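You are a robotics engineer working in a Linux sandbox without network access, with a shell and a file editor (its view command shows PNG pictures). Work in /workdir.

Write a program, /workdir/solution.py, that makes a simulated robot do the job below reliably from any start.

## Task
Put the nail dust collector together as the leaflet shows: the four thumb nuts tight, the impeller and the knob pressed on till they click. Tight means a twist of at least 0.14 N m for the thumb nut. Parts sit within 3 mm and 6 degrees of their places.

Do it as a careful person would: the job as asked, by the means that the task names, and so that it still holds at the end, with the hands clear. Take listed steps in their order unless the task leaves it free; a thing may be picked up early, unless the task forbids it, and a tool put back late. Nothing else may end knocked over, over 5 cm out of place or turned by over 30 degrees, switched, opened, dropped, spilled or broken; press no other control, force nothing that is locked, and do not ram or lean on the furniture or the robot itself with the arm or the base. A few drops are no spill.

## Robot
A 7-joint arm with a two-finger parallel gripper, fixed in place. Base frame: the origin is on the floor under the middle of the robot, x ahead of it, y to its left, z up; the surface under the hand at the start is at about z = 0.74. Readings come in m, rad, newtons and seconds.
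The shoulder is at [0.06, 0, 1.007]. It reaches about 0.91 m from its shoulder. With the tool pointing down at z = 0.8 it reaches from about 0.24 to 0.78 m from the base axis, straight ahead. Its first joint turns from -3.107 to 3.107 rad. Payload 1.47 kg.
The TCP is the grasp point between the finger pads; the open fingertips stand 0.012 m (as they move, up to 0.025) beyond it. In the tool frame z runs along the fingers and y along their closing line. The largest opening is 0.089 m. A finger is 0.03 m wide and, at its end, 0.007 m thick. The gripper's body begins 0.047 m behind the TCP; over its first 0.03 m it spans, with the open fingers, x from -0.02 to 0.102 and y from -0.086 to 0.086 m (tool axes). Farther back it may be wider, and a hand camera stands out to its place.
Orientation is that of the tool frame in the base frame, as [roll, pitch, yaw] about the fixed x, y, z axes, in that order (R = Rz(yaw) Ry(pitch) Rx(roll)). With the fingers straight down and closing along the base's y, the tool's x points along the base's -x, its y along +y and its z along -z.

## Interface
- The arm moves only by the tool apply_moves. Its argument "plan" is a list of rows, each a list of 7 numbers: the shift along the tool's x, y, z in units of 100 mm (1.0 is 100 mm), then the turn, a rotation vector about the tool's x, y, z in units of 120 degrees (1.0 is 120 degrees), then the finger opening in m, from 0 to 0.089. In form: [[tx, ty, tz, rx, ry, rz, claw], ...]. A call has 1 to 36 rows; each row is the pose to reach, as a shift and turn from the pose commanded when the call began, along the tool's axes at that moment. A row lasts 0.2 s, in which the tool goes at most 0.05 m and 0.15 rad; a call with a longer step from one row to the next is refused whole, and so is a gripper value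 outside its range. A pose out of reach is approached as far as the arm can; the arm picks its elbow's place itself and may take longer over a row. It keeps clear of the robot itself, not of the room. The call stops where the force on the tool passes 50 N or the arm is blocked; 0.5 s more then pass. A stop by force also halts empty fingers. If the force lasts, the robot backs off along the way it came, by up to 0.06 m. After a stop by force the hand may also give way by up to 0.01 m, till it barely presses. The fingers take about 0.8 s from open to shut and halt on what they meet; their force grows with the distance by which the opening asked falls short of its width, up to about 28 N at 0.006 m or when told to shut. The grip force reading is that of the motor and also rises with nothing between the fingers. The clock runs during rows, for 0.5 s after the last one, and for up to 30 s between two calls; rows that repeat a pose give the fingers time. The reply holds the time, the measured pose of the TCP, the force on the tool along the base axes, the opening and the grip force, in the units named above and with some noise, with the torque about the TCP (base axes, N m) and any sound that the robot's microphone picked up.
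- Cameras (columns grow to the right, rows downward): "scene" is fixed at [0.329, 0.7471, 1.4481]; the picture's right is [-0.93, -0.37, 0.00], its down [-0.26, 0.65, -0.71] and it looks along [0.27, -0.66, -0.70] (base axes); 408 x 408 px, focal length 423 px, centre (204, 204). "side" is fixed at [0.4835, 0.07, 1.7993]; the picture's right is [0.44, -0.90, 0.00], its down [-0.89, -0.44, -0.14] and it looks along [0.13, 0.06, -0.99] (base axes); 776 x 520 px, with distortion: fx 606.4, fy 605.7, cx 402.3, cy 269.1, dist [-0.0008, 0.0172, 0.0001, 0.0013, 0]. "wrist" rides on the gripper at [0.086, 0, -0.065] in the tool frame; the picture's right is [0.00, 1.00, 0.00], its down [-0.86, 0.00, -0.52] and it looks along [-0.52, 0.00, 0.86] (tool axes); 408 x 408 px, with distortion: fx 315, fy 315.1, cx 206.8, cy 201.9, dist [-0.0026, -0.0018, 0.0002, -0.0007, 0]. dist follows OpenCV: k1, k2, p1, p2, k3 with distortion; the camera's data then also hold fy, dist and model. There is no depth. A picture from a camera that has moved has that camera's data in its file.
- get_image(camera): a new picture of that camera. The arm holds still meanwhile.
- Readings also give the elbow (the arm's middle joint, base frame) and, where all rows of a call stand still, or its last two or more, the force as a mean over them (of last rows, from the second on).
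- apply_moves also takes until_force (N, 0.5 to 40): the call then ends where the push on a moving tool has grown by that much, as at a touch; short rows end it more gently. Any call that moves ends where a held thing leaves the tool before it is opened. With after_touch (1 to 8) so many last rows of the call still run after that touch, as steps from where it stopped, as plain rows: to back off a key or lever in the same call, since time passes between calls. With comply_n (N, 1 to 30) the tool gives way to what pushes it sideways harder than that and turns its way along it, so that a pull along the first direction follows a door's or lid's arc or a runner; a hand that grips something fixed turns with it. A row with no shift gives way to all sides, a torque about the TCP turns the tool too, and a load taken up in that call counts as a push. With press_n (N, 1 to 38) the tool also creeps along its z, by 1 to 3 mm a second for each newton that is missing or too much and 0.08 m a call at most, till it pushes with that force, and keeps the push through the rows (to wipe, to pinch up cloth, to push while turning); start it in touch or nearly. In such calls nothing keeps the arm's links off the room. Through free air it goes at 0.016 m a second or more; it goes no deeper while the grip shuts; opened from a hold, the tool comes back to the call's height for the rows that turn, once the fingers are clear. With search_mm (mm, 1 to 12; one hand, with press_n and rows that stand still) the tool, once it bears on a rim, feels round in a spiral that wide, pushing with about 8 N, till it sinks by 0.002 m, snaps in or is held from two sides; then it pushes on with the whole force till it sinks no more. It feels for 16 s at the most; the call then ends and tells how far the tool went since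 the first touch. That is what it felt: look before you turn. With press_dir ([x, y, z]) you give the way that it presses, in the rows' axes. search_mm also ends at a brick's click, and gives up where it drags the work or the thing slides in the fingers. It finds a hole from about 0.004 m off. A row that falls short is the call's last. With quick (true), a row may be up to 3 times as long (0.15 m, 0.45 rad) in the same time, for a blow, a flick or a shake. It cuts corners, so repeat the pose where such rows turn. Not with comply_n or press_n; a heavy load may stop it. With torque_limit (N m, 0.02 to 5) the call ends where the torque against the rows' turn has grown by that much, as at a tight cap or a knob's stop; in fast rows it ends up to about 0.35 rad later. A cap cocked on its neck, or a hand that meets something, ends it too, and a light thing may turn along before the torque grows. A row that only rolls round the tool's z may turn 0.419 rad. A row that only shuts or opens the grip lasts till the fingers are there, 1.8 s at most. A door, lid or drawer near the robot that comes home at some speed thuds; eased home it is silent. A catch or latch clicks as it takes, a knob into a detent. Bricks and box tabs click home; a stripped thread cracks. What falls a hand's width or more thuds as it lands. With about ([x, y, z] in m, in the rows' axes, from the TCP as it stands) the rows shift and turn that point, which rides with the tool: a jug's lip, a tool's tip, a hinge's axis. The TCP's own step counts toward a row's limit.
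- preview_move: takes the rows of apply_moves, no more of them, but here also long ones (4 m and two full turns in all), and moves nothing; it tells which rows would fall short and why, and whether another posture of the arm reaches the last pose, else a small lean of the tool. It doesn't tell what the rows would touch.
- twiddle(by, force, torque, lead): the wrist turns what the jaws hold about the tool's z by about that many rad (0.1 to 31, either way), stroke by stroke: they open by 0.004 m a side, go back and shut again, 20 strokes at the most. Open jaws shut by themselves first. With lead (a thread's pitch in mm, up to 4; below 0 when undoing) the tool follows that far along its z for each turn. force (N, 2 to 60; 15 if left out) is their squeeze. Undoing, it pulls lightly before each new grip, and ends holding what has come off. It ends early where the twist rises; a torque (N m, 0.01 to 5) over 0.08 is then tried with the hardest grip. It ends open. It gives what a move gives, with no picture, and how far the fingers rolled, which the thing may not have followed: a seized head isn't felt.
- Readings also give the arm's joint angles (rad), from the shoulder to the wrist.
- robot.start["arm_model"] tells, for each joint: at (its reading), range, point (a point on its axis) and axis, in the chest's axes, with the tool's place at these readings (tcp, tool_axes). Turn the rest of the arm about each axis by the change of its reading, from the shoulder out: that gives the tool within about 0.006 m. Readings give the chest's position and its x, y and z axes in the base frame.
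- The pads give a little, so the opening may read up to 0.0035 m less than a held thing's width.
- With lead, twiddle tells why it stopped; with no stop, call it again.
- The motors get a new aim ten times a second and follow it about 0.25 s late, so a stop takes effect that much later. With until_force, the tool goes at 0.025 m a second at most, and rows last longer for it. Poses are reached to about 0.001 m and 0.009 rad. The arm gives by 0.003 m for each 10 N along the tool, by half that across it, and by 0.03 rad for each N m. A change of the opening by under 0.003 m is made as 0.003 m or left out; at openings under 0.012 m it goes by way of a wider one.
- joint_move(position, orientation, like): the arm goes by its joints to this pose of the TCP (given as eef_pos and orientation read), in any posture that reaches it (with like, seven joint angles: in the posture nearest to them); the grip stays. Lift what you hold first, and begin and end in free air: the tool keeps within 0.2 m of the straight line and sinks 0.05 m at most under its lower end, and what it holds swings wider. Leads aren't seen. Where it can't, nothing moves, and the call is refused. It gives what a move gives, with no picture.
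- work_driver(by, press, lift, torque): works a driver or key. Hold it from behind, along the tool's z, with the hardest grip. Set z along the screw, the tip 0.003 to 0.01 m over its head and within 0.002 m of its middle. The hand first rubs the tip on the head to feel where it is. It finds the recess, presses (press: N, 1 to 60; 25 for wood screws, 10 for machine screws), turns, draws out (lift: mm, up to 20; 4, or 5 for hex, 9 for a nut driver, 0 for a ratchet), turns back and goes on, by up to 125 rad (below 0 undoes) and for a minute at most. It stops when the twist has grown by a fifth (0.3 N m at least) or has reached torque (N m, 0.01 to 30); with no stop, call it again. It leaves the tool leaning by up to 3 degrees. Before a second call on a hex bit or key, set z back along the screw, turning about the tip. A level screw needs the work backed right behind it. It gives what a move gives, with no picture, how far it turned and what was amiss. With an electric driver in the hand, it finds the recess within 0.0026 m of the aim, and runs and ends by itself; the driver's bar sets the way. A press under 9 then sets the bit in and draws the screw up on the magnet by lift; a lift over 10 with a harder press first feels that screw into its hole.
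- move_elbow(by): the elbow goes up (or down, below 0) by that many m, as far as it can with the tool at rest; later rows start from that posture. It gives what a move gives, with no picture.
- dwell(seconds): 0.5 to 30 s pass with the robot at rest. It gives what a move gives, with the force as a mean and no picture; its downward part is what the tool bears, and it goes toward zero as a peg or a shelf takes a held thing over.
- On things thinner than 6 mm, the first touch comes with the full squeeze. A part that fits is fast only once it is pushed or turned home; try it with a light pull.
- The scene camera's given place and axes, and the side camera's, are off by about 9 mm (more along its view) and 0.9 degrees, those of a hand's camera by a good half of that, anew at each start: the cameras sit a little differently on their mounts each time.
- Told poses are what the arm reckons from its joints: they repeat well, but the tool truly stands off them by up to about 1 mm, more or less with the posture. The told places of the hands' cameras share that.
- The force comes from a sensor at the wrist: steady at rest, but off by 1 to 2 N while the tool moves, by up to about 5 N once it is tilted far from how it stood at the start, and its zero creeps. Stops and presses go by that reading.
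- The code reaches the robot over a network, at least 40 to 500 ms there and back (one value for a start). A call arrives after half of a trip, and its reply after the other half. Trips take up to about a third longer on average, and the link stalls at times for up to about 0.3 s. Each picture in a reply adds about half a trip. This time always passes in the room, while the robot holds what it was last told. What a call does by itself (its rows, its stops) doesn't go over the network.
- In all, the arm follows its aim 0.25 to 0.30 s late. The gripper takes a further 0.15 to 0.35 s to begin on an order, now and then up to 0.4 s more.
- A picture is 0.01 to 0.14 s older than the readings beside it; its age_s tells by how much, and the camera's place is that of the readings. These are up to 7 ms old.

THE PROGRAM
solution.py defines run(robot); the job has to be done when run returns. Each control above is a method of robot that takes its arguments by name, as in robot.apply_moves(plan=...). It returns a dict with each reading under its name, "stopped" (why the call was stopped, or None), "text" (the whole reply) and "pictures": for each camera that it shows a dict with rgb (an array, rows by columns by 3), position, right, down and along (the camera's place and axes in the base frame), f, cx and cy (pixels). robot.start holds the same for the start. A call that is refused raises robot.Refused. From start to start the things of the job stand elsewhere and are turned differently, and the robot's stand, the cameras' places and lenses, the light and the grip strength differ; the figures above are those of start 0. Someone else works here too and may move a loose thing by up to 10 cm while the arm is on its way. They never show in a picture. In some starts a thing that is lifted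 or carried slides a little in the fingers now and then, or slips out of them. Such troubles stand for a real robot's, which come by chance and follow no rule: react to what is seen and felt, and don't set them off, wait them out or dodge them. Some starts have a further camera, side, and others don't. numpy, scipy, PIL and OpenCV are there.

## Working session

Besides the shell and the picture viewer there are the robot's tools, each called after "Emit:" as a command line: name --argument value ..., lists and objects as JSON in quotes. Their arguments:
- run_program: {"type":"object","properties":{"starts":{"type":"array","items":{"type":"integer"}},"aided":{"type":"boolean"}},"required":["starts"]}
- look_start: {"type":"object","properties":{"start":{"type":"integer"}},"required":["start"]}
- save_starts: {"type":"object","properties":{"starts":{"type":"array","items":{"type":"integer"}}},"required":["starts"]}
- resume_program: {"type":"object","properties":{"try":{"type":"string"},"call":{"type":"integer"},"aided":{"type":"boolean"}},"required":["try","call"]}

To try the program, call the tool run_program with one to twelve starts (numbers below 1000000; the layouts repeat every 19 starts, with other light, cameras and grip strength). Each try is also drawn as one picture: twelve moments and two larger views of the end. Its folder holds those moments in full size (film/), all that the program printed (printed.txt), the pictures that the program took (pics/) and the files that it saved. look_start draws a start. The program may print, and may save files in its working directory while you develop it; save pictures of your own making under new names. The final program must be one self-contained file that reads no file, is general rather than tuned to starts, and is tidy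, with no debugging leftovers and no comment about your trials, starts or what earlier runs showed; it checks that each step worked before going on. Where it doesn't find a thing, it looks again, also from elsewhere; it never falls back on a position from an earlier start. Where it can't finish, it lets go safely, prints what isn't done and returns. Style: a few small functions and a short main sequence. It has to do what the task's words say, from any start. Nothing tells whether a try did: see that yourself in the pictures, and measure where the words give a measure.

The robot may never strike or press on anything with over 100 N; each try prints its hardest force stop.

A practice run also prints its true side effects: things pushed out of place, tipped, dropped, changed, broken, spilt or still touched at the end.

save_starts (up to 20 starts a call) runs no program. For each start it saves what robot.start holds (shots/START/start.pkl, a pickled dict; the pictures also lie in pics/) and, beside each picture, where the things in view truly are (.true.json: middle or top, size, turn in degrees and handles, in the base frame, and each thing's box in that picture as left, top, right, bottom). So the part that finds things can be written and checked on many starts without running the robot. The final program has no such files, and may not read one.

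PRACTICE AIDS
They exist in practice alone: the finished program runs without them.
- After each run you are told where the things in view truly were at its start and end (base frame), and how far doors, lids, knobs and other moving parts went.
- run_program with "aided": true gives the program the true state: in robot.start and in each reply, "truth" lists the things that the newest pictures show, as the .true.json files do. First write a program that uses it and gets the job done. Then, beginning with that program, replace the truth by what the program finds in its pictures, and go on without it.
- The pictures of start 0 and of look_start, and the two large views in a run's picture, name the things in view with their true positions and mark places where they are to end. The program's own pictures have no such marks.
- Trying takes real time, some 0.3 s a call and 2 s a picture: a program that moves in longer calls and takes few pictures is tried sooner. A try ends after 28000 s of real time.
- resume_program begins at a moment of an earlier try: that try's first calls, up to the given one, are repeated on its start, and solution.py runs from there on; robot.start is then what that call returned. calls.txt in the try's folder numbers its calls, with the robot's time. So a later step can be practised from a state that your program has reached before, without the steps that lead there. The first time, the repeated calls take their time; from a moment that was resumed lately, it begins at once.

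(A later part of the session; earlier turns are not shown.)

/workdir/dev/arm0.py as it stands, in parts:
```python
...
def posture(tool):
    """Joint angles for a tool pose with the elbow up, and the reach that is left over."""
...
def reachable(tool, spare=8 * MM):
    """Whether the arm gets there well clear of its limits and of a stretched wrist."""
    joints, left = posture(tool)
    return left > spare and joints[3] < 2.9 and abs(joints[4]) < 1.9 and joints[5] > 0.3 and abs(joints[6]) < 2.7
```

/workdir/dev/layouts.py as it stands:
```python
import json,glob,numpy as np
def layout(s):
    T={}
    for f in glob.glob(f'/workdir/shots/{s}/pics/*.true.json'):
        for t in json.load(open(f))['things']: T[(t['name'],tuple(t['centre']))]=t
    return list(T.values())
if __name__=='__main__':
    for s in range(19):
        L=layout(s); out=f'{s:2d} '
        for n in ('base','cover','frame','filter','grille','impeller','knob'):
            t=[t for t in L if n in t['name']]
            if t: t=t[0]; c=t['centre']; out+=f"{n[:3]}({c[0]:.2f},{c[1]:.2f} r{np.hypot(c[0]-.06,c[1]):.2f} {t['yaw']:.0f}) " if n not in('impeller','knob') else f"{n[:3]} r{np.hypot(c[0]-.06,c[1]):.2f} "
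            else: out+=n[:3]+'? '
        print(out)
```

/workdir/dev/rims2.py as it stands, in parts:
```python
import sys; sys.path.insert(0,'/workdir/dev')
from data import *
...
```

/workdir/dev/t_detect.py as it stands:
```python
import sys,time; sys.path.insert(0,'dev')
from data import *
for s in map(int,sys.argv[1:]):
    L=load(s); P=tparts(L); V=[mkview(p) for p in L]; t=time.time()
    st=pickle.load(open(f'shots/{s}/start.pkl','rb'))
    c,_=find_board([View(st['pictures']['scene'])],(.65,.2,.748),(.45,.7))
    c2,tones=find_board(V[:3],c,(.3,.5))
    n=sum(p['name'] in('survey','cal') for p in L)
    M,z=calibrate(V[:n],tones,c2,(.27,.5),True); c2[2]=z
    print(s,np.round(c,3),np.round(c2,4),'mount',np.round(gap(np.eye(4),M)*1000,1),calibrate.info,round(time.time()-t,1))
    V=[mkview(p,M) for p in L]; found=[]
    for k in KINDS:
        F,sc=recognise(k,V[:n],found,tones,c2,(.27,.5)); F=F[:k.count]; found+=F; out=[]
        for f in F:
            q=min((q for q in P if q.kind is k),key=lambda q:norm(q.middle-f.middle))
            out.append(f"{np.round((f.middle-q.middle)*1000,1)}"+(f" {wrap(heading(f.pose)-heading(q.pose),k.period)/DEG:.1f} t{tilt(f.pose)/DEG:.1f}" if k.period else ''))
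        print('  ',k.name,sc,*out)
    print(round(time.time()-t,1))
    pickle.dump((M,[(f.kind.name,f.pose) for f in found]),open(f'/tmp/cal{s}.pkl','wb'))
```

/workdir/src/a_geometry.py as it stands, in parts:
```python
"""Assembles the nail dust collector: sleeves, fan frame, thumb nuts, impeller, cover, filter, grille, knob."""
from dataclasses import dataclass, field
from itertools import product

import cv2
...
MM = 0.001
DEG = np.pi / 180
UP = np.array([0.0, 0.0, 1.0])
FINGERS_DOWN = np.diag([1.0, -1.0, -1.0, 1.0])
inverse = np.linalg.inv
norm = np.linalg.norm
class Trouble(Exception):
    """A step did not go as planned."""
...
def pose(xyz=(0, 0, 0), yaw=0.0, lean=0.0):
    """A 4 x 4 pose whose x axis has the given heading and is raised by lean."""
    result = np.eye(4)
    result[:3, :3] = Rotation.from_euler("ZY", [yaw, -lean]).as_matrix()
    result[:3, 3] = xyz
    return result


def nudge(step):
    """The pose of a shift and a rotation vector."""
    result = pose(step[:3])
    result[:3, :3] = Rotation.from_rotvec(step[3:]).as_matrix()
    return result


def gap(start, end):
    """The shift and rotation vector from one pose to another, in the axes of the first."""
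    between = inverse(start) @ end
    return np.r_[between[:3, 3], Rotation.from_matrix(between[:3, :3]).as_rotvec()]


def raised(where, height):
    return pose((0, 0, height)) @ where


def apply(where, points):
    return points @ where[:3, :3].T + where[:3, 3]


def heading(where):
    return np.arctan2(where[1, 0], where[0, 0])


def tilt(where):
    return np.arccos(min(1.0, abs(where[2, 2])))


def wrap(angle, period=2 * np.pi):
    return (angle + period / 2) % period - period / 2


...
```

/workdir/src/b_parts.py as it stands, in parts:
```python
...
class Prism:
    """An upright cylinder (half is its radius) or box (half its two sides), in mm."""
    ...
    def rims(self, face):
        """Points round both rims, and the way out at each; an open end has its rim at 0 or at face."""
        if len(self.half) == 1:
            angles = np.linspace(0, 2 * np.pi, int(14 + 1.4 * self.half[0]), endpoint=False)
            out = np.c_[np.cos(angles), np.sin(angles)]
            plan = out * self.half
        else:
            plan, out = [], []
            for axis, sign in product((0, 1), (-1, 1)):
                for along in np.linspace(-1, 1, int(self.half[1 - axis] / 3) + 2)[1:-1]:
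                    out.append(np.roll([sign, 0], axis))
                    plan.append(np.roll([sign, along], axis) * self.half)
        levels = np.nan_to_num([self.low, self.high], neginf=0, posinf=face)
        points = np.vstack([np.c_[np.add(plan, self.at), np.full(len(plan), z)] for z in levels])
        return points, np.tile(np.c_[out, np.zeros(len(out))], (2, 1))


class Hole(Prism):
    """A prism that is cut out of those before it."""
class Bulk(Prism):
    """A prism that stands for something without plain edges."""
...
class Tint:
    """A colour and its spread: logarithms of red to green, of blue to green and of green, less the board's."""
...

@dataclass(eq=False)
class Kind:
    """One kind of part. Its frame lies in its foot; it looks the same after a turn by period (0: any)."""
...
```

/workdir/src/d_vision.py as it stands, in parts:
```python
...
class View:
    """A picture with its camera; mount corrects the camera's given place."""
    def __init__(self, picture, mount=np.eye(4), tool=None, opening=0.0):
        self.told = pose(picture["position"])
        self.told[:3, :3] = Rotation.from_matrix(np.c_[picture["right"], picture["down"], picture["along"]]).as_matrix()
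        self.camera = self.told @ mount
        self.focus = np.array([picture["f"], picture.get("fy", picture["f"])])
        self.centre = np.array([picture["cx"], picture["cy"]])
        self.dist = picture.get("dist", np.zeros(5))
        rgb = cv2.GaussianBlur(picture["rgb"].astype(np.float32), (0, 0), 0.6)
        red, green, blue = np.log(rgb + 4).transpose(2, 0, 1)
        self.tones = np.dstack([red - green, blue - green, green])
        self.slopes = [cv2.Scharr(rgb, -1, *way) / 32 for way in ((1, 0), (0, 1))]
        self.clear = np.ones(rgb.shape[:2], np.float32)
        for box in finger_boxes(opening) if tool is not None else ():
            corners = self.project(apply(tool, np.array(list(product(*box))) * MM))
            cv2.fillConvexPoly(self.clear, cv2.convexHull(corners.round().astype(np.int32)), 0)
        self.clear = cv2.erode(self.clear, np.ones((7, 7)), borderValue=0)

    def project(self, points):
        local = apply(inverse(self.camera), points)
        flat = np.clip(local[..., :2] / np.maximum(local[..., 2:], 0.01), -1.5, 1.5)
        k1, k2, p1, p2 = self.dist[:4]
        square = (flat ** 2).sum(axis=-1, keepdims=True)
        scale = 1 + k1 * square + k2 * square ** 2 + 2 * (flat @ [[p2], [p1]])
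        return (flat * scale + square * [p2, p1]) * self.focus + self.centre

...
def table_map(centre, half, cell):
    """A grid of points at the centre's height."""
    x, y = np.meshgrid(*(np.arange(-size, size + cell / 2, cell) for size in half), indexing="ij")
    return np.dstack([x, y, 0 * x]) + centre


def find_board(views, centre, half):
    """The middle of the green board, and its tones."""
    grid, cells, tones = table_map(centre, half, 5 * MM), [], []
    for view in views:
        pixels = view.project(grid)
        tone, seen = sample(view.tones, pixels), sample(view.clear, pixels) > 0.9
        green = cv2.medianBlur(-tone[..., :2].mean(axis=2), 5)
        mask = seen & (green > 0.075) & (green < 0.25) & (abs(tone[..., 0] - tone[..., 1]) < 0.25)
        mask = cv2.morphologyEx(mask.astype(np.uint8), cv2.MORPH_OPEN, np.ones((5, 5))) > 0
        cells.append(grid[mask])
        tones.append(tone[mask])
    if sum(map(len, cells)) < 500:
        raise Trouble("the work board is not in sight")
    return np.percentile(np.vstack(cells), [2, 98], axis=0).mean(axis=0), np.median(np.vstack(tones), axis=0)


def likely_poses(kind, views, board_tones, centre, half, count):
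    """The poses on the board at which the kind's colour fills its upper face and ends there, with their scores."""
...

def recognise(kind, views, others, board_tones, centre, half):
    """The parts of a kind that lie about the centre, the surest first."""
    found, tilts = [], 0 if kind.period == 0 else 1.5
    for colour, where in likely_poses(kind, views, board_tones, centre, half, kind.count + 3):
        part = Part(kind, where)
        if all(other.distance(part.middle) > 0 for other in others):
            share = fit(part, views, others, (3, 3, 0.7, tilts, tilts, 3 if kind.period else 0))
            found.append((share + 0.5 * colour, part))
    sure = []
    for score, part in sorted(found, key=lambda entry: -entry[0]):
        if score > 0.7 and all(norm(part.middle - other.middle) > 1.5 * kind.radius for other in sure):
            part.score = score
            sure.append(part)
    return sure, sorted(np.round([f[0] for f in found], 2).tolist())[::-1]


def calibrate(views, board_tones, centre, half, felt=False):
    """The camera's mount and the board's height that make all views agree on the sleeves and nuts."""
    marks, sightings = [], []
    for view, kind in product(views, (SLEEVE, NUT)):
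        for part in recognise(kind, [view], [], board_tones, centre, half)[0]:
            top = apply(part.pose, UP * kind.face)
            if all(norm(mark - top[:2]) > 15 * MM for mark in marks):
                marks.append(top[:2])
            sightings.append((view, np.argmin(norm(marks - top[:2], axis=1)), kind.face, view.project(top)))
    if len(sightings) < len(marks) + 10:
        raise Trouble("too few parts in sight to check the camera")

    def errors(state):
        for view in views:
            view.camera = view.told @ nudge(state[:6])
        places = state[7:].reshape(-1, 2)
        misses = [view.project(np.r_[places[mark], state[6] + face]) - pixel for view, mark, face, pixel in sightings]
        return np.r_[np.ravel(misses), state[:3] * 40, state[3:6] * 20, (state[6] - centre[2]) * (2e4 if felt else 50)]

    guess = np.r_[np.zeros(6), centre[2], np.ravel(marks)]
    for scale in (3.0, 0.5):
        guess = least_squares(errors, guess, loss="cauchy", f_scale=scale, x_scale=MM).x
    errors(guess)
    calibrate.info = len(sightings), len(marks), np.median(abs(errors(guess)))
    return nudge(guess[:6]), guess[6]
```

```bash
cd /workdir && python - <<'E'
s=open('src/b_parts.py').read()
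s=s.replace("np.linspace(-1, 1, int(self.half[1 - axis] / 3) + 2)[1:-1]","np.linspace(-1, 1, int(self.half[1 - axis] / 3) + 2)")
a=s.index('@dataclass(eq=False)\nclass Kind')
s=s[:a]+'''class Shape:
    """A body of prisms, with points on its hull and on its sharp level edges."""

    def __init__(self, prisms):
        self.prisms, self.face = prisms, prisms[0].high * MM
        rims = [(type(prism), *prism.rims(prisms[0].high)) for prism in prisms]
        self.hull = np.vstack([points for sort, points, _ in rims if sort is not Hole]) * MM
        self.height, self.radius = self.hull[:, 2].max(), norm(self.hull[:, :2], axis=1).max()
        points, out = map(np.vstack, zip(*(rim for sort, *rim in rims if sort is not Bulk)))
        filled = sum(self.distance((points + 0.2 * (a * out + b * UP)) * MM) < 0 for a, b in product((-1, 1), (-1, 1)))
        self.edges, self.tangents = points[filled % 2 == 1] * MM, np.cross(UP, out[filled % 2 == 1])

    def distance(self, points):
        """How far points lie outside the body."""
        points, result = points / MM, np.inf
        for prism in self.prisms:
            own = prism.distance(points)
            result = np.maximum(result, -own) if type(prism) is Hole else np.minimum(result, own)
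        return result * MM


class Kind(Shape):
    """One kind of part. Its frame lies in its foot; it looks the same after a turn by period (0: any)."""

    def __init__(self, name, count, tint, period, prisms, holds=()):
        super().__init__(prisms)
        self.name, self.count, self.tint, self.period, self.holds = name, count, tint, period, holds


@dataclass
class Hold:
    """Where a part can be gripped: the fingers' lowest place (mm), their heading and the width between them."""
    place: tuple
    turn: float
    width: float
    cost: float = 0.0


@dataclass(eq=False)
class Part:
    kind: Shape
    pose: np.ndarray

    @property
    def middle(self):
        return apply(self.pose, UP * self.kind.height / 2)

    @property
    def hull(self):
        return apply(self.pose, self.kind.hull)

    def distance(self, points):
        return self.kind.distance(apply(inverse(self.pose), points))

    def clearance(self, others):
        """The narrowest gap to any of the others."""
        own = self.hull
        low, high = own.min(axis=0) - 20 * MM, own.max(axis=0) + 20 * MM
        near = [other for other in others if all((other.hull.max(axis=0) > low) & (other.hull.min(axis=0) < high))]
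        return min([20 * MM] + [min(self.distance(other.hull).min(), other.distance(own).min()) for other in near])


# ---------------------------------------------------------------- the parts (x to the right, y to the back)

CORNERS = [(u * 41.25, v * 41.25) for v in (1, -1) for u in (-1, 1)]
FAN, SPINDLE = (-18, 0), (70, -30)
STUDS = [(FAN[0] + u, v) for u, v in CORNERS]
COPPER = Tint((0.42, 0.0, 0.1), (0.12, 0.08, 0.8))


def pin(low, high, at=(0, 0)):
    return [Bulk((2.7,), low, high - 1.5, at), Prism((1.8,), high - 3, high, at)]


BASE = Kind("base", 1, Tint((0.16, 0.14, 0.15), (0.06, 0.06, 0.35)), 2 * np.pi, [
    Prism((88.2, 73.2), 17, 20.2), Bulk((89.5, 74.5), 0, 18.5), Prism((91.2, 76.2), 12, 17.1),
    Prism((94.5, 79.5), 1.5, 11), Prism((15.7, 34.7), 21, 33.6, (66, 0)), *sum((pin(20, 68, at) for at in STUDS), [])])
SLEEVE = Kind("sleeve", 4, Tint((-0.5, 0.6, -0.2), (0.25, 0.2, 0.8)), 0, [
    Prism((8,), 0, 12), Hole((3.3,))], [Hold((0, 0, 1.8), 0, 16)])
FRAME = Kind("fan frame", 1, Tint((0.15, 0.12, -1.1), (0.1, 0.1, 0.5)), np.pi / 2, [
    Prism((46,), 0, 25), *(Prism((7.2,), 0, 25, at) for at in CORNERS),
    *(Bulk((5,), 0, 25, (0.84 * u, 0.84 * v)) for u, v in CORNERS), Hole((42.8,)),
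    *(Hole((3.3,), at=at) for at in CORNERS), Bulk((16,), 0, 4), Prism((15.3,), 0, 7.5), *pin(7.5, 19)],
    [Hold((43.2, 0, 7), side * np.pi / 2, 6) for side in (-1, 1)])
NUT = Kind("thumb nut", 4, Tint((0.4, -0.9, 0.0), (0.2, 0.45, 1.0)), 0, [
    Prism((11.1,), 0, 12), Hole((3.1,))], [Hold((0, 0, 2.2), 0, 23)])
IMPELLER = Kind("impeller", 1, Tint((0.82, -0.28, -0.1), (0.17, 0.15, 0.8)), 0, [
    Bulk((40,), 0, 14), Prism((15.9,), 0, 26.3)], [Hold((0, 0, 16.5), 0, 32)])
COVER = Kind("cover", 1, Tint((0.17, 0.08, 0.65), (0.06, 0.05, 0.3)), 2 * np.pi, [
    Prism((94.8, 79.8), 0, 91.6), Hole((61.8, 61.8), low=63, at=FAN), Bulk((62, 62), 0, 63, FAN),
    Hole((52.6, 52.6), high=63, at=FAN), Hole((92, 77), high=61), *pin(91, 102.5, SPINDLE)],
    [Hold((u, v, 68), turn + flip, width, cost) for flip in (0, np.pi) for u, v, turn, width, cost in (
        (69.5, 0, np.pi / 2, 51, 0), (-87.5, 0, np.pi / 2, 15, 3), (0, 71, 0, 18, 1), (0, -71, 0, 18, 1))])
FILTER = Kind("filter", 1, Tint((-0.15, 0.3, -0.5), (0.15, 0.1, 0.6)), np.pi, [
    Prism((60.9, 60.9), 0.4, 19.7), *(Hole((27.1, 57.1), at=(u, 0)) for u in (-30.1, 30.1)), Bulk((58, 58), 0, 7)],
    [Hold((0, 0, 9), np.pi / 2, 6), *(Hold((30, 59, 9), flip, 4, 20) for flip in (0, np.pi))])
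GRILLE = Kind("grille", 1, COPPER, np.pi, [
    Prism((60.7, 60.7), 3, 5.6), *(Hole((26.3, 55.3), at=(u, 0)) for u in (-29.1, 29.1)), Bulk((56, 56), 0, 5),
    *(Prism((56, 1.8), 4, 5.6, (0, v)) for v in (-24, 24)), Bulk((3, 16), 5, 20)], [Hold((0, 0, 7.6), np.pi / 2, 6)])
KNOB = Kind("knob", 1, COPPER, 0, [Prism((11.4,), 0, 16)], [Hold((0, 0, 3), 0, 24)])
KINDS = [BASE, COVER, FILTER, GRILLE, FRAME, IMPELLER, SLEEVE, NUT, KNOB]
'''
s=s.replace(" Bulk((62, 62), 0, 63, FAN),\n    Hole((52.6","\n    Hole((52.6")
open('src/b_parts.py','w').write(s)
s=open('src/d_vision.py').read()
s=s.replace('''        for box in finger_boxes(opening) if tool is not None else ():
            corners = self.project(apply(tool, np.array(list(product(*box))) * MM))
''','''        for box in fingers(opening) if tool is not None else ():
            corners = self.project(apply(tool, box.rims(0)[0] * MM))
''').replace("other.distance(part.middle) > 0 for","other.distance(where[:3, 3] + 3 * MM * UP) > 0 for")
open('src/d_vision.py','w').write(s)
s=open('src/a_geometry.py').read()
s=s.replace("from dataclasses import dataclass, field\n","from dataclasses import dataclass\nfrom functools import lru_cache\n")
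open('src/a_geometry.py','w').write(s)
E
cat > src/c_hand.py <<'E'


# ---------------------------------------------------------------- the robot's build

SHOULDER = np.array([0.06, 0.0, 1.007])
UPPER_ARM, FOREARM = 0.2977, 0.3512
WIDE_OPEN = 0.089
PAD = 15 * MM
LENS, SIGHT = np.array([0.086, 0.0, -0.065]), np.array([-0.517, 0.0, 0.856])


def fingertip(opening):
    """How far the fingertips stand beyond the TCP."""
    return np.interp(opening, [0, 0.016, 0.03, 0.05, 0.07, 0.089], [24.2, 25.1, 24.9, 22.7, 18.8, 12.3]) * MM


def fingers(opening):
    """Boxes round both fingers and their knuckles, in the tool's frame."""
    tip = fingertip(opening) / MM
    return [Prism((wide, thick / 2), tip - back, tip - front, (0, side * (opening / MM + thick) / 2))
            for side in (-1, 1) for wide, thick, front, back in ((15, 7, 0, 14), (15, 14, 14, 42), (18, 41, 42, 95))]


@lru_cache
def hand(opening):
    return Shape(fingers(opening) + [Prism((22, 55), -77, -47), Prism((37, 55), -150, -77),
                                     Prism((9, 20), -150, -95, (-46, 0)), Prism((28, 20), -105, -47, (88, 0))])


def grip_pose(hold, lean):
    """The tool in the part's frame; a leaning tool grips with the low corners of its fingertips."""
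    inward = min(PAD, 1.7 * MM / max(np.sin(lean), 1e-6))
    place = np.multiply(hold.place, MM) + UP * inward * np.sin(lean)
    return pose(place, hold.turn, lean) @ FINGERS_DOWN @ pose((PAD - inward, 0, -fingertip(hold.width * MM)))


def azimuth(point):
    return np.arctan2(point[1] - SHOULDER[1], point[0] - SHOULDER[0])


E
sed -n '/^def posture/,$p' dev/arm0.py >> src/c_hand.py
cat > src/e_arm.py <<'E'


# ---------------------------------------------------------------- moving

def line(start, end, stride, turn=0.1):
    """Evenly spaced poses on the straight way."""
    step = gap(start, end)
    count = int(max(norm(step[:3]) / stride, norm(step[3:]) / turn)) + 1
    return [start @ nudge(step * share) for share in np.arange(1, count + 1) / count]


def arc(start, end):
    """Poses on a way round the shoulder that starts and ends gently and keeps the camera off the robot's side."""
    def polar(tool):
        swing = azimuth(tool[:3, 3])
        return np.array([swing, norm((tool[:3, 3] - SHOULDER)[:2]), tool[2, 3], wrap(heading(tool) - swing)])

    first, change = polar(start), polar(end) - polar(start)
    leans = [pose(yaw=-heading(tool)) @ pose(-tool[:3, 3]) @ tool for tool in (start, end)]
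    turn = gap(*leans)
    count = int(max(norm(change[:3]) / 0.028, (abs(change[0] + change[3]) + norm(turn)) / 0.09)) + 2
    poses = []
    for share in (1 - np.cos(np.linspace(0, np.pi, count + 1)[1:])) / 2:
        swing, radius, height, yaw = first + share * change
        place = [SHOULDER[0] + radius * np.cos(swing), SHOULDER[1] + radius * np.sin(swing), height]
        poses.append(pose(place, swing + yaw) @ leans[0] @ nudge(turn * share))
    return poses


class Arm:
    """The robot's controls in terms of tool poses, and its latest readings."""

    def __init__(self, robot):
        self.robot, self.opening, self.mount, self.sounds = robot, WIDE_OPEN, np.eye(4), ""
        self.note(robot.start)

    def note(self, reply):
        self.tool = pose(reply["eef_pos"])
        self.tool[:3, :3] = Rotation.from_euler("xyz", reply["orientation"]).as_matrix()
        self.force, self.torque = np.array(reply["wrist_force"]), np.array(reply["torque"])
        self.width, self.stopped = reply["gripper_width"], reply["stopped"]
        self.sounds += str(reply.get("heard") or "")

    def follow(self, poses, **options):
        """Runs through the poses; False if that was stopped on the way."""
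        for first in range(0, len(poses), 20):
            steps = [gap(self.tool, goal) / np.repeat([0.1, 120 * DEG], 3) for goal in poses[first:first + 20]]
            self.note(self.robot.apply_moves(plan=[[*map(float, step), self.opening] for step in steps], **options))
            if self.stopped:
                return False
        return True

    def glide(self, poses):
        """Runs through poses in free air."""
        if not self.follow(poses):
            raise Trouble(f"the arm was stopped: {self.stopped}")
        if norm(gap(self.tool, poses[-1])[:3]) > 6 * MM:
            raise Trouble("a place was out of reach")

    def move(self, goal, stride=15 * MM):
        self.glide(line(self.tool, goal, stride))

    def settle(self, goal):
        """Moves to a pose and corrects what is left."""
        for _ in range(4):
            if norm(gap(self.tool, goal) * [1, 1, 1, 0.06, 0.06, 0.06]) < 0.2 * MM:
                return
            self.move(goal)

    def feel(self, goal, force, stride=2 * MM):
        """Moves towards a pose and tells whether something was touched."""
        return not self.follow(line(self.tool, goal, stride), until_force=force)

    def grip(self, opening):
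        self.opening = float(np.clip(opening, 0, WIDE_OPEN))
        self.follow([self.tool])

    def rest(self):
        self.note(self.robot.dwell(seconds=0.5))

    def unfold(self, goal):
        """Goes by the joints to the posture with the elbow up and the camera away from the robot."""
        angles = Rotation.from_matrix(goal[:3, :3]).as_euler("xyz")
        self.note(self.robot.joint_move(position=goal[:3, 3].tolist(), orientation=angles.tolist(),
                                        like=posture(goal)[0].tolist()))

    def look(self):
        return View(self.robot.get_image(camera="wrist")["pictures"]["wrist"], self.mount, self.tool, self.width)
E
cat > src/f_plan.py <<'E'


# ---------------------------------------------------------------- planning

LEANS = np.array([0, 10, 18, 25, 32, 39, 46, 53]) * DEG
FINGER_ROOM = 9 * MM


def alike(kind, where):
    """All poses in which a part stands just as it does in the given one."""
    return [where @ pose(yaw=yaw) for yaw in np.arange(0, 2 * np.pi - 0.01, kind.period or 15 * DEG)]


def overhead(tool, ceiling, below=0.03):
    """The tool raised so far that what hangs below it passes over the ceiling."""
    return raised(tool, max(0.0, ceiling + below - tool[2, 3]))


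def rate(tool, opening, others, ceiling, below):
    """How good a tool pose is for gripping or letting go; -inf if it is out of reach or too tight."""
    if not (reachable(tool) and reachable(overhead(tool, ceiling, below), 2 * MM)):
        return -np.inf
    room = min(Part(hand(opening), raised(tool, height)).clearance(others) for height in (0, 25 * MM))
    if room < 1.0 * MM:
        return -np.inf
    joints, left = posture(tool)
    return min(room, 6 * MM) / MM + min(left, 30 * MM) / (10 * MM) + 3 * min(joints[5], 0.7) - 0.4 * abs(joints[6])


def plan_grip(part, seats, others, ceiling, merit=rate):
    """The best way to take a part and to put it on one of the seats: (grip, hold, its pose now, its pose then)."""
    best, best_score = None, -np.inf
    for lean, hold in product(LEANS, part.kind.holds):
        bonus = -hold.cost - lean / (5 * DEG)
        if bonus + 23 < best_score:
            continue
        grip, opening = grip_pose(hold, lean), hold.width * MM + FINGER_ROOM

        def choose(poses, judge):
            return max(((judge(where @ grip, opening, others, ceiling, grip[2, 3]), where) for where in poses),
                       key=lambda entry: entry[0])

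        taking, now = choose(alike(part.kind, part.pose), rate)
        if taking > -np.inf:
            putting, then = choose([where for seat in seats for where in alike(part.kind, seat)], merit)
            if taking + putting + bonus > best_score:
                best, best_score = (grip, hold, now, then), taking + putting + bonus
    return best


def viewpoints(target, distance, ceiling, yaws=(0, 30, -30, 60, -60), leans=(25, 12, 0, 35, 45, 55)):
    """Tool poses from which the hand camera looks at the target."""
    for lean, yaw in product(leans, yaws):
        tool = pose(target, azimuth(target) + yaw * DEG, lean * DEG) @ FINGERS_DOWN @ pose(-LENS - SIGHT * distance)
        tool = overhead(tool, ceiling)
        if reachable(tool):
            yield tool
E
python dev/t_detect.py 2 10 | cut -c1-150 | grep -vE "sleeve|nut"
cat > dev/t_plan.py <<'E'
import sys,time; sys.path.insert(0,'/workdir/dev')
from data import *
from layouts import layout
def world(s):
    L=layout(s); P=[p for p in map(tpart,L) if p]
    if not any(p.kind is BASE for p in P):
        b={0:(.718,.122-.0),2:(.768,.302)}.get(s)
        import re,json
        P.append(Part(BASE,pose((*BASES[s],.748),-np.pi/2)))
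    return P
BASES={0:(.718,.102),2:(.768,.302),3:(.718,.202),5:(.718,.202),6:(.718,.152),7:(.668,.152),10:(.668,.102),13:(.718,.152),17:(.718,.152),18:(.618,.302)}
SE=[(SLEEVE,(*at,20)) for at in STUDS]+[(FRAME,(*FAN,32))]+[(NUT,(*at,57)) for at in STUDS]+[(IMPELLER,(*FAN,40.5)),(COVER,(0,0,12)),(FILTER,(*FAN,76)),(GRILLE,(*FAN,96)),(KNOB,(*SPINDLE,105))]
for s in map(int,sys.argv[1:]):
    P=world(s); base=[p for p in P if p.kind is BASE][0]; loose=[p for p in P if p is not base]; out=f'{s}: '; t=time.time()
    for k,pl in SE:
        seat=base.pose@pose(np.multiply(pl,MM)); c=[p for p in loose if p.kind is k]
        if not c: out+=' none'; continue
        p=max(c,key=lambda p:norm((p.middle-SHOULDER)[:2])); others=[o for o in P if o is not p]
        ceil=max(o.hull[:,2].max() for o in others)+.012
        r=plan_grip(p,[seat],others,ceil)
        if r is None: out+=f' {k.name[:3]}:FAIL'
        else:
            g,h,a,b=r; rel=lambda T:wrap(heading(T)-azimuth(T[:3,3]))/DEG
            w=min(posture(T)[0][5] for T in arc(overhead(a@g,ceil,g[2,3]),overhead(b@g,ceil,g[2,3])))
            out+=f' {k.name[:3]}:{tilt(g)/DEG:.0f}'+(f'/h{k.holds.index(h)}' if len(k.holds)>1 else '')+(f'!{w:.2f}' if w<.3 else '')
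        p.pose=seat; loose.remove(p)
    print(out,round(time.time()-t))
E
python dev/t_plan.py 2 9 12 3
```

```text
2 [0.688 0.308 0.748] [0.7075 0.285  0.748 ] mount [-3.1  5.2  1.7  6.  -9.3  4.4] (51, 10, np.float64(0.06931447249149869)) 3.2
   base [1.22, 0.88, 0.75, 0.68] [ 1.   0.7 -0.2] 0.0 t0.0
   cover [1.33, 0.91, 0.89, 0.83] [0.7 0.8 0.1] 0.1 t0.2
   filter [1.23, 1.05, 0.83, 0.61] [1.2 1.1 0.3] 0.4 t0.2
   grille [1.26, 1.01, 0.81, 0.69] [1.2 0.9 0.1] 0.1 t0.3
   fan frame [1.04, 0.45, 0.42, 0.39] [ 0.8  0.6 -0.4] -0.3 t0.8
   impeller [1.13, 0.51] [ 0.9  0.7 -0. ]
   knob [1.38] [ 1.2  0.7 -0.3]
14.7
10 [0.613 0.07  0.748] [0.6    0.0975 0.748 ] mount [ 1.2 -1.4  3.5  1.1 14.6 -3.4] (44, 10, np.float64(0.12512417445884694)) 2.7
   base [1.12, 0.74, 0.66, 0.58] [ 0.5  0.9 -0.3] -0.0 t0.2
   cover [1.22, 0.82, 0.76, 0.51] [0.1 0.8 0.4] -0.4 t0.4
   filter [1.1, 0.94, 0.87, 0.55] [ 0.3  0.7 -0. ] -0.0 t0.2
   grille [1.26, 1.06, 0.71, 0.56] [0.3 0.8 0.4] 0.0 t0.5
   fan frame [0.94, 0.47, 0.25, 0.22] [0.6 0.6 6.6] -0.3 t7.9
   impeller [1.13, 0.39, 0.33] [ 0.3  1.1 -0.3]
   knob [1.32, 0.71] [ 0.4  0.9 -0.1]
15.3
2:  sle:32 sle:25 sle:18 sle:10 fan:32/h1 thu:32 thu:25 thu:18 thu:10 imp:18 cov:FAIL fil:25/h0 gri:25 kno:10 5
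9:  sle:18 sle:10 sle:0 sle:0 fan:10/h0 thu:18 thu:18 thu:10 thu:10 imp:10 cov:FAIL fil:10/h0 gri:10 kno:0 5
12:  sle:0 sle:0 sle:0 sle:0 fan:0/h1 thu:0 thu:10 thu:10 thu:10 imp:0 cov:0/h0 fil:0/h0 gri:0 kno:0 5
3:  sle:10 sle:10 sle:0 sle:0 fan:0/h0 thu:18 thu:18 thu:10 thu:10 imp:10 cov:FAIL fil:0/h0 gri:0 kno:0 5
```

```bash
cd /workdir && python - <<'E'
s=open('src/f_plan.py').read()
s=s.replace('''    room = min(Part(hand(opening), raised(tool, height)).clearance(others) for height in (0, 25 * MM))
    if room < 1.0 * MM:
        return -np.inf
    joints, left = posture(tool)
    return min(room, 6 * MM) / MM +''','''    room = [Part(hand(opening), raised(tool, height * MM)).clearance(others) for height in (0, 5, 25)]
    if min(room) < 1.0 * MM:
        return -np.inf
    joints, left = posture(tool)
    return min(*room[1:], 6 * MM) / MM +''')
s=s.replace('''def viewpoints(''','''def stroke(tool, axis, opening, others):
    """The range of turns about an upright axis through which the hand can go from this pose."""
    ends = []
    for way in (-1, 1):
        angle = 0.0
        while angle < 2 * np.pi:
            turned = swung(tool, axis, way * (angle + 5 * DEG))
            if not reachable(turned) or Part(hand(opening), turned).clearance(others) < 1.0 * MM:
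                break
            angle += 5 * DEG
        ends.append(way * angle)
    return ends


def free_spots(kind, board, others, count):
    """Poses on the board with room round them, near the robot and facing it as well as can be."""
    low, high = board
    spots = [pose(place, yaw) for place in table_map((low + high) / 2, (high - low)[:2] / 2, 25 * MM).reshape(-1, 3)
             for yaw in np.arange(0, kind.period or 0.01, 30 * DEG) - np.pi / 2]
    spots.sort(key=lambda spot: abs(norm((spot[:3, 3] - SHOULDER)[:2]) - 0.55))
    found = []
    for spot in spots:
        part = Part(kind, spot)
        inside = all(part.hull.min(axis=0)[:2] > low[:2]) and all(part.hull.max(axis=0)[:2] < high[:2])
        if inside and sum(abs(wrap(heading(other) - heading(spot))) < 0.01 for other in found) < count:
            if part.clearance(others) > 18 * MM:
                found.append(spot)
    return found


def viewpoints(''')
open('src/f_plan.py','w').write(s)
s=open('src/a_geometry.py').read()
s=s.replace('''def apply(''','''def swung(where, axis, angle):
    """The pose turned about the upright through a point."""
    return pose(axis, angle) @ pose(-axis) @ where


def apply(''')
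open('src/a_geometry.py','w').write(s)
s=open('src/d_vision.py').read()
s=s.replace('"""The middle of the green board, and its tones."""','"""Two opposite corners of the green board, and its tones."""').replace("[2, 98], axis=0).mean(axis=0)","[0.3, 99.7], axis=0)")
a=s.index('def recognise')
s=s[:a]+'''def recognise(kind, views, others, board_tones, centre, half):
    """The parts of a kind that lie about the centre, the surest first."""
    found, loose = [], 1 if kind.period else 0
    for colour, where in likely_poses(kind, views, board_tones, centre, half, kind.count + 3):
        part = Part(kind, where)
        if all(other.distance(where[:3, 3] + 3 * MM * UP) > 0 for other in others):
            found.append((fit(part, views, others, (3, 3, 0.7, 1.5 * loose, 1.5 * loose, 3 * loose)) + colour / 2, part))
    sure = []
    for score, part in sorted(found, key=lambda entry: -entry[0]):
        if score > 0.8 and all(norm(part.middle - other.middle) > 1.5 * kind.radius for other in sure):
            sure.append(part)
    return sure


def sight_marks(views, board_tones, centre, half):
    """The tops of the sleeves and nuts: their rough places, and each one's pixel in each view."""
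    marks, sightings = [], []
    for view, kind in product(views, (SLEEVE, NUT)):
        for part in recognise(kind, [view], [], board_tones, centre, half):
            top = apply(part.pose, UP * kind.face)
            if all(norm(mark - top[:2]) > 15 * MM for mark in marks):
                marks.append(top[:2])
            sightings.append((view, np.argmin(norm(marks - top[:2], axis=1)), kind.face, view.project(top)))
    return marks, sightings


def calibrate(marks, sightings, height, doubt):
    """The camera's mount and the board's height on which all sightings agree; the views take that mount."""
    def errors(state):
        places, misses = state[7:].reshape(-1, 2), []
        for view, mark, face, pixel in sightings:
            view.camera = view.told @ nudge(state[:6])
            misses += [*view.project(np.r_[places[mark], state[6] + face]) - pixel]
        return np.r_[misses, state[:3] * 40, state[3:6] * 20, (state[6] - height) / doubt]

    state = np.r_[np.zeros(6), height, np.ravel(marks)]
    for scale in (3.0, 0.5):
        state = least_squares(errors, state, loss="cauchy", f_scale=scale, x_scale=MM).x
    if len(sightings) < len(marks) + 10 or np.median(abs(errors(state))) > 0.5:
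        raise Trouble("the hand camera's place could not be measured")
    return nudge(state[:6]), state[6]
'''
open('src/d_vision.py','w').write(s)
E
cat > src/g_job.py <<'E'


# ---------------------------------------------------------------- the workplace

TABLE, TABLE_HALF = np.array([0.65, 0.15, 0.745]), (0.45, 0.75)
BOARD_HALF = (0.28, 0.5)


class Bench:
    """The arm, and what is known of the board and the parts on it."""

    def __init__(self, robot):
        self.arm = Arm(robot)
        self.loose, self.built = [], []
        self.held = self.grip = self.board = self.tones = None

    @property
    def centre(self):
        return self.board.mean(axis=0)

    def others(self, part=None):
        return [other for other in self.built + self.loose if other is not part and other is not self.held]

    def ceiling(self, part=None):
        """The height above which the way is free."""
        tops = [other.hull[:, 2].max() for other in self.others(part)]
        if not any(other.kind is COVER for other in self.built + self.loose):
            tops.append(self.centre[2] + COVER.height + 10 * MM)
        return max(tops) + 12 * MM

    def member(self, kind):
        return next((part for part in self.built if part.kind is kind), None)

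    def travel(self, goal):
        """Goes up, over everything and down to the goal."""
        arm, below = self.arm, self.grip[2, 3] if self.held else 0.03
        if (above := overhead(arm.tool, self.ceiling(), below))[2, 3] > arm.tool[2, 3] + MM:
            arm.move(above)
        arm.glide(arc(arm.tool, above := overhead(goal, self.ceiling(), below)))
        if above[2, 3] > goal[2, 3] + MM:
            arm.move(goal)

    def view_of(self, target, distance, **choices):
        """A picture of the target, as a list that is empty where the arm can't look at it."""
        for tool in viewpoints(target, distance, self.ceiling(), **choices):
            self.arm.opening = WIDE_OPEN
            self.travel(tool)
            return [self.arm.look()]
        return []

    def overview(self, yaws=(0, 30, -30), shift=0.0):
        return [view for side in (-0.26, 0.0, 0.28)
                for view in self.view_of(self.centre + (shift, side, 0), 0.44, yaws=yaws)]


def get_ready(bench):
    """Finds the board, measures how the hand camera sits and finds the parts."""
    arm = bench.arm
    bench.board, _ = find_board([View(picture) for name, picture in arm.robot.start["pictures"].items()
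                                 if name != "wrist"], TABLE, TABLE_HALF)
    arm.unfold(pose((0.45, 0.15, max(1.0, arm.tool[2, 3])), azimuth((0.45, 0.15))) @ FINGERS_DOWN)
    views = bench.overview()
    bench.board, bench.tones = find_board(views, bench.centre, BOARD_HALF)
    middle = np.r_[np.median(sight_marks(views, bench.tones, bench.centre, BOARD_HALF)[0], axis=0), bench.centre[2]]
    for yaw in (130, 60, -60, -130):
        views += bench.view_of(middle, 0.29, yaws=[yaw, 0.8 * yaw], leans=(10, 0, 20, 30))
    sightings = sight_marks(views, bench.tones, bench.centre, BOARD_HALF)
    arm.mount, bench.board[:, 2] = calibrate(*sightings, bench.centre[2], 10 * MM)
    take_stock(bench, views)
    seen = bench.centre[2]
    arm.mount, bench.board[:, 2] = calibrate(*sightings, touch_board(bench), 0.05 * MM)
    for part in bench.others():
        part.pose = raised(part.pose, bench.centre[2] - seen)
        fit(part, views, bench.others(part), (1, 1, 0.3, 0, 0, 0.3 if part.kind.period else 0))


def touch_board(bench):
    """The board's height as the fingertips feel it."""
    arm = bench.arm
    for spot in free_spots(IMPELLER, bench.board, bench.others(), 20):
        tool = pose(spot[:3, 3] + UP * fingertip(0.016), azimuth(spot[:3, 3])) @ FINGERS_DOWN
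        if rate(tool, 0.016, bench.others(), bench.ceiling(), 0.03) > 6:
            arm.opening = 0.016
            bench.travel(raised(tool, 12 * MM))
            if arm.feel(raised(tool, -8 * MM), 3, MM):
                return arm.tool[2, 3] - fingertip(0.016)
    return bench.centre[2]


def take_stock(bench, views=()):
    """Finds the assembly and all loose parts anew, looking from more sides while something is missing."""
    views = list(views)
    for yaws, shift in (((0, 30, -30), 0.0), ((50, 30, 0), -0.07), ((-50, -30, 0), 0.05)):
        if shift or not views:
            views += bench.overview(yaws, shift)
        missing = [] if find_assembly(bench, views) else [BASE]
        bench.loose = []
        for kind in KINDS[1:]:
            if wanted := kind.count - sum(part.kind is kind for part in bench.built):
                found = recognise(kind, views, bench.others(), bench.tones, bench.centre, BOARD_HALF)[:wanted]
                bench.loose += found
                missing += [kind] * (wanted - len(found))
        if not missing:
            return
    if BASE in missing:
        raise Trouble("the base was not found")


def find_assembly(bench, views):
    """Finds the base, or the cover once that is on it."""
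    anchor = bench.member(COVER) or bench.member(BASE)
    if anchor and track(bench, anchor, views, 3) > 0.55:
        return True
    kind, level = (anchor.kind, anchor.pose[2, 3]) if anchor else (BASE, bench.centre[2])
    for part in recognise(kind, views, [], bench.tones, np.r_[bench.centre[:2], level], BOARD_HALF)[:1]:
        if anchor:
            shift_assembly(bench, part.pose @ inverse(anchor.pose))
        else:
            bench.built = [Part(BASE, pose(np.r_[part.pose[:2, 3], level], heading(part.pose)))]
        return True
    return False


def shift_assembly(bench, motion):
    for part in bench.built:
        part.pose = motion @ part.pose


def track(bench, member, views, doubt=1.0):
    """Measures a part of the assembly and moves the rest along with it; tells how well it was seen."""
    seen = Part(member.kind, member.pose)
    hiding = bench.others(member) + ([bench.held] if bench.held else [])
    share = fit(seen, views, hiding, np.multiply((1, 1, 0.3, 0, 0, 0.4), doubt))
    if share > 0.4:
        shift_assembly(bench, seen.pose @ inverse(member.pose))
    return share


# ---------------------------------------------------------------- handling a part

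def pick_up(bench, part, grip, hold):
    """Looks at the part from above, grips it and checks that it is between the fingers."""
    arm, loose = bench.arm, 1 if part.kind.period else 0
    arm.opening = WIDE_OPEN
    bench.travel(overhead(part.pose @ grip, bench.ceiling(part), max(grip[2, 3], 0.03)))
    if fit(part, [arm.look()], bench.others(part), (2, 2, 0.3, 0.5 * loose, 0.5 * loose, loose)) < 0.5:
        raise Trouble(f"the {part.kind.name} is not where it was")
    goal, depth = part.pose @ grip, part.kind.height - hold.place[2] * MM
    arm.grip(hold.width * MM + FINGER_ROOM)
    arm.move(raised(goal, depth + 8 * MM))
    arm.settle(raised(goal, depth + 8 * MM))
    if arm.feel(goal, 5, 4 * MM) and arm.tool[2, 3] > goal[2, 3] + 1.5 * MM:
        raise Trouble(f"the fingers met something at the {part.kind.name}")
    arm.grip(0)
    if abs(arm.width - hold.width * MM) > 3.5 * MM:
        raise Trouble(f"the {part.kind.name} was not gripped")
    bench.held, bench.grip = part, grip


def check_grip(bench, view):
    """Measures how the held part sits in the fingers."""
    arm, part = bench.arm, bench.held
    part.pose = arm.tool @ inverse(bench.grip)
    wide = 1 if part.kind.period else 0
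    share = fit(part, [view], [], (1.5, 0.3, 1, 0.5 * wide, 1, 0.7 * wide), arm.tool)
    if share < 0.4:
        raise Trouble(f"the {part.kind.name} has shifted in the fingers")
    bench.grip = inverse(part.pose) @ arm.tool


def let_go(bench):
    """Opens the fingers a little and draws them off upwards."""
    arm, part = bench.arm, bench.held
    part.pose, bench.held = arm.tool @ inverse(bench.grip), None
    arm.grip(arm.width + FINGER_ROOM)
    arm.move(raised(arm.tool, 30 * MM), 6 * MM)


def set_down(bench, spot):
    """Puts the held part on the board."""
    goal = spot @ bench.grip
    bench.travel(raised(goal, 15 * MM))
    bench.arm.feel(raised(goal, -6 * MM), 4)
    let_go(bench)


def fetch(bench, kind, seat, merit):
    """Takes a part so that it can go on its seat, by way of a free spot if need be; returns its pose there."""
    for _ in range(3):
        candidates = [part for part in bench.loose if part.kind is kind]
        if not candidates:
            raise Trouble(f"no {kind.name} was found")
        candidates.sort(key=lambda part: -norm((part.middle - SHOULDER)[:2]))
        for part in candidates:
            if plan := plan_grip(part, [seat], bench.others(part), bench.ceiling(part), merit):
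                grip, hold, part.pose, goal = plan
                pick_up(bench, part, grip, hold)
                return goal
        rearrange(bench, part, seat)
    raise Trouble(f"the {kind.name} could not be taken in a fitting grip")


def rearrange(bench, part, seat):
    """Moves a part to a free spot nearer the robot, turned as far as may be the way that it has to sit."""
    def merit(tool, grip, *rest):
        return rate(tool, grip, *rest) - 12 * abs(wrap(heading(tool @ inverse(grip)) - heading(seat), part.kind.period or 0.01))

    others = bench.others(part)
    plan = plan_grip(part, free_spots(part.kind, bench.board, others, 3), others, bench.ceiling(part), merit)
    if not plan:
        raise Trouble(f"the {part.kind.name} is out of reach")
    grip, hold, part.pose, spot = plan
    pick_up(bench, part, grip, hold)
    set_down(bench, spot)


PROBES = [(0, 0)] + [(ring * 0.7 * MM * np.cos(angle), ring * 0.7 * MM * np.sin(angle)) for ring in (1, 2, 3)
                     for angle in np.linspace(0, 2 * np.pi, 6 * ring, endpoint=False)]


def insert(bench, step, goal):
    """Brings the held part down on its seat, feeling for the way in."""
    arm, carrier = bench.arm, bench.member(step.carrier)
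    goal = inverse(carrier.pose) @ goal
    bench.travel(raised(carrier.pose @ goal @ bench.grip, (step.entry + 14) * MM))
    view = arm.look()
    check_grip(bench, view)
    track(bench, carrier, [view])
    for offset in PROBES:
        seated = pose((*offset, 0)) @ carrier.pose @ goal @ bench.grip
        arm.settle(raised(seated, (step.entry + 1.5) * MM))
        arm.feel(raised(seated, -1.5 * MM), 3)
        if arm.tool[2, 3] - seated[2, 3] < (step.entry - 2.5) * MM:
            return seated
        arm.move(raised(arm.tool, 2 * MM))
    raise Trouble(f"the {step.kind.name} does not go on")


@dataclass
class Step:
    """A part, the part that carries it, its seat on that (mm) and how far above the seat the two first meet."""
    kind: Kind
    carrier: Kind
    seat: tuple
    entry: float


STEPS = [*(Step(SLEEVE, BASE, (*at, 20), 48) for at in STUDS),
         Step(FRAME, BASE, (*FAN, 32), 36),
         *(Step(NUT, BASE, (*at, 57), 11) for at in STUDS),
         Step(IMPELLER, FRAME, (0, 0, 8.5), 10.5),
         Step(COVER, BASE, (0, 0, 12), 8),
         Step(FILTER, COVER, (*FAN, 64), 28),
         Step(GRILLE, COVER, (*FAN, 84), 8),
         Step(KNOB, COVER, (*SPINDLE, 93), 10)]


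def assemble(bench, step):
    seat = bench.member(step.carrier).pose @ pose(np.multiply(step.seat, MM))
    goal = fetch(bench, step.kind, seat, rate)
    part = bench.held
    seated = insert(bench, step, goal)
    let_go(bench)
    bench.loose.remove(part)
    bench.built.append(part)
E
python - <<'E'
s=open('/workdir/src/f_plan.py').read()
s=s.replace("def rate(tool, opening, others, ceiling, below):","def rate(tool, grip, opening, others, ceiling):").replace("overhead(tool, ceiling, below), 2 * MM)","overhead(tool, ceiling, max(grip[2, 3], 0.03)), 2 * MM)").replace("judge(where @ grip, opening, others, ceiling, grip[2, 3])","judge(where @ grip, grip, opening, others, ceiling)")
open('/workdir/src/f_plan.py','w').write(s)
s=open('/workdir/src/g_job.py').read()
s=s.replace("rate(tool, 0.016, bench.others(), bench.ceiling(), 0.03)","rate(tool, np.eye(4), 0.016, bench.others(), bench.ceiling())")
open('/workdir/src/g_job.py','w').write(s)
E
cat > dev/hooks.py <<'E'


# ================================================================ DEV HOOKS
import pickle, time, traceback, os
class Spy:
    def __init__(s, r): s.r = r; s.start = r.start; s.Refused = r.Refused; s.n = 0; s.log = []; s.last = r.start; s.truth = None; s.verbose = False; s.f = open('calls.log', 'w')
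    def __getattr__(s, name):
        def call(**kw):
            o = getattr(s.r, name)(**kw); s.n += 1
            if name == 'get_image':
                p = dict(o['pictures'][kw['camera']]); p['p'] = np.array(s.last['eef_pos']); p['R'] = Rotation.from_euler('xyz', s.last['orientation']).as_matrix()
                p['o'] = {'gripper_width': s.last['gripper_width']}; p['truth'] = s.truth = o.get('truth'); p['name'] = f"c{s.n}"; s.log.append(p)
                print(s.n, 'PIC', len(s.log) - 1, file=s.f)
            elif name != 'preview_move':
                s.last = o
                extra = [l[:150] for l in o['text'].split('\n') if l.split(':')[0] not in ('t','eef_pos','orientation','wrist_force','torque','gripper_width','grip_force','joint angles','elbow','chest position','chest axes',"joints allow a turn about the tool's z of",'truth')]
                k = {a: (np.round(b, 3).tolist() if a != 'plan' else len(b)) for a, b in kw.items()}
                line = f"{s.n} {name[:5]} {k} t={o['t']} p={o['eef_pos']} o={o['orientation']} F={o['wrist_force']} T={o['torque']} w={o['gripper_width']} q={o['joint angles']} " + ' / '.join(extra)
                print(line, file=s.f); s.f.flush()
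                if s.verbose: print(line)
            return o
        return call
KD = dict(base=BASE,sleeve=SLEEVE,frame=FRAME,nut=NUT,impeller=IMPELLER,cover=COVER,filter=FILTER,grille=GRILLE,knob=KNOB)
def err(spy, part):
    T = [t for t in spy.truth or [] if any(n in t['name'] and k is part.kind for n, k in KD.items())]
    if not T: return ''
    t = min(T, key=lambda t: norm(t['centre'] - part.middle))
    return f"truth{t['centre']} y{t['yaw']} t{t['tilt']}"
_fit = fit
TRACE = [False]
def fit(part, views, others, spread, axes=np.eye(4)):
    p0 = part.pose; m0 = part.middle; s = _fit(part, views, others, spread, axes)
    if TRACE[0] and len(views) == 1:
        d = Rotation.from_matrix(part.pose[:3, :3] @ p0[:3, :3].T).as_rotvec() @ axes[:3, :3]
        print(f"   fit#{len(SPY.log)-1} {part.kind.name[:5]} {s:.2f} d={np.round((part.middle - m0) @ axes[:3,:3] * 1000, 1).tolist()} r={np.round(d / DEG, 1).tolist()} at={np.round(part.middle, 4).tolist()}", err(SPY, part))
        SPY.log[-1].setdefault('fits', []).append((part.kind.name, part.pose))
    return s
def dump(bench, tag):
    pk = lambda L: [(p.kind.name, p.pose) for p in L]
    pickle.dump(dict(loose=pk(bench.loose), built=pk(bench.built), board=bench.board, tones=bench.tones, mount=bench.arm.mount, opening=bench.arm.opening,
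                     held=bench.loose.index(bench.held) if bench.held else None, grip=bench.grip), open(f'state_{tag}.pkl', 'wb'))
    print(f'== {tag} call {SPY.n} t={SPY.last["t"]} real={time.time() - T0:.0f}')
def restore(bench, d):
    N = {k.name: k for k in KINDS}; up = lambda L: [Part(N[n], np.array(T)) for n, T in L]
    bench.loose, bench.built, bench.board, bench.tones, bench.arm.mount, bench.arm.opening = up(d['loose']), up(d['built']), d['board'], d['tones'], d['mount'], d['opening']
    bench.held = None if d['held'] is None else bench.loose[d['held']]; bench.grip = d['grip']
def begin(robot):
    global SPY, T0
    T0 = time.time(); SPY = Spy(robot)
    if 'eef_pos' not in robot.start: SPY.start = SPY.last = robot.dwell(seconds=.5)
    return Bench(SPY)
def run(robot):
    bench = begin(robot)
    try: dev_main(bench)
    except Exception: traceback.print_exc(limit=-4); print(traceback.format_exc(limit=-4))
    finally: pickle.dump(SPY.log, open('log.pkl', 'wb')); print('end call', SPY.n, 'real', round(time.time() - T0))
E
cat > dev/build.sh <<'E'
#!/bin/bash
# build.sh            -> final solution.py
# build.sh MAIN [STATE.pkl] -> dev build with hooks (STATE embedded)
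cd /workdir
if [ -z "$1" ]; then cat src/*.py > solution.py; else
cat src/*.py dev/hooks.py $1 > solution.py
if [ -n "$2" ]; then python -c "print('STATE = pickle.loads(%r)' % open('$2','rb').read())" >> solution.py; fi
fi
python -m py_compile solution.py && wc -l solution.py
E
cat > dev/m1.py <<'E'
def dev_main(bench):
    get_ready(bench); TRACE[0] = True
    print(np.round(bench.board, 4).tolist(), [p.kind.name[:3] for p in bench.others()], np.round(gap(np.eye(4), bench.arm.mount) * 1000, 1))
    dump(bench, 'r')
    for i, step in enumerate(STEPS[:5]):
        assemble(bench, step); dump(bench, i)
E
dev/build.sh dev/m1.py
```

```text
999 solution.py
```

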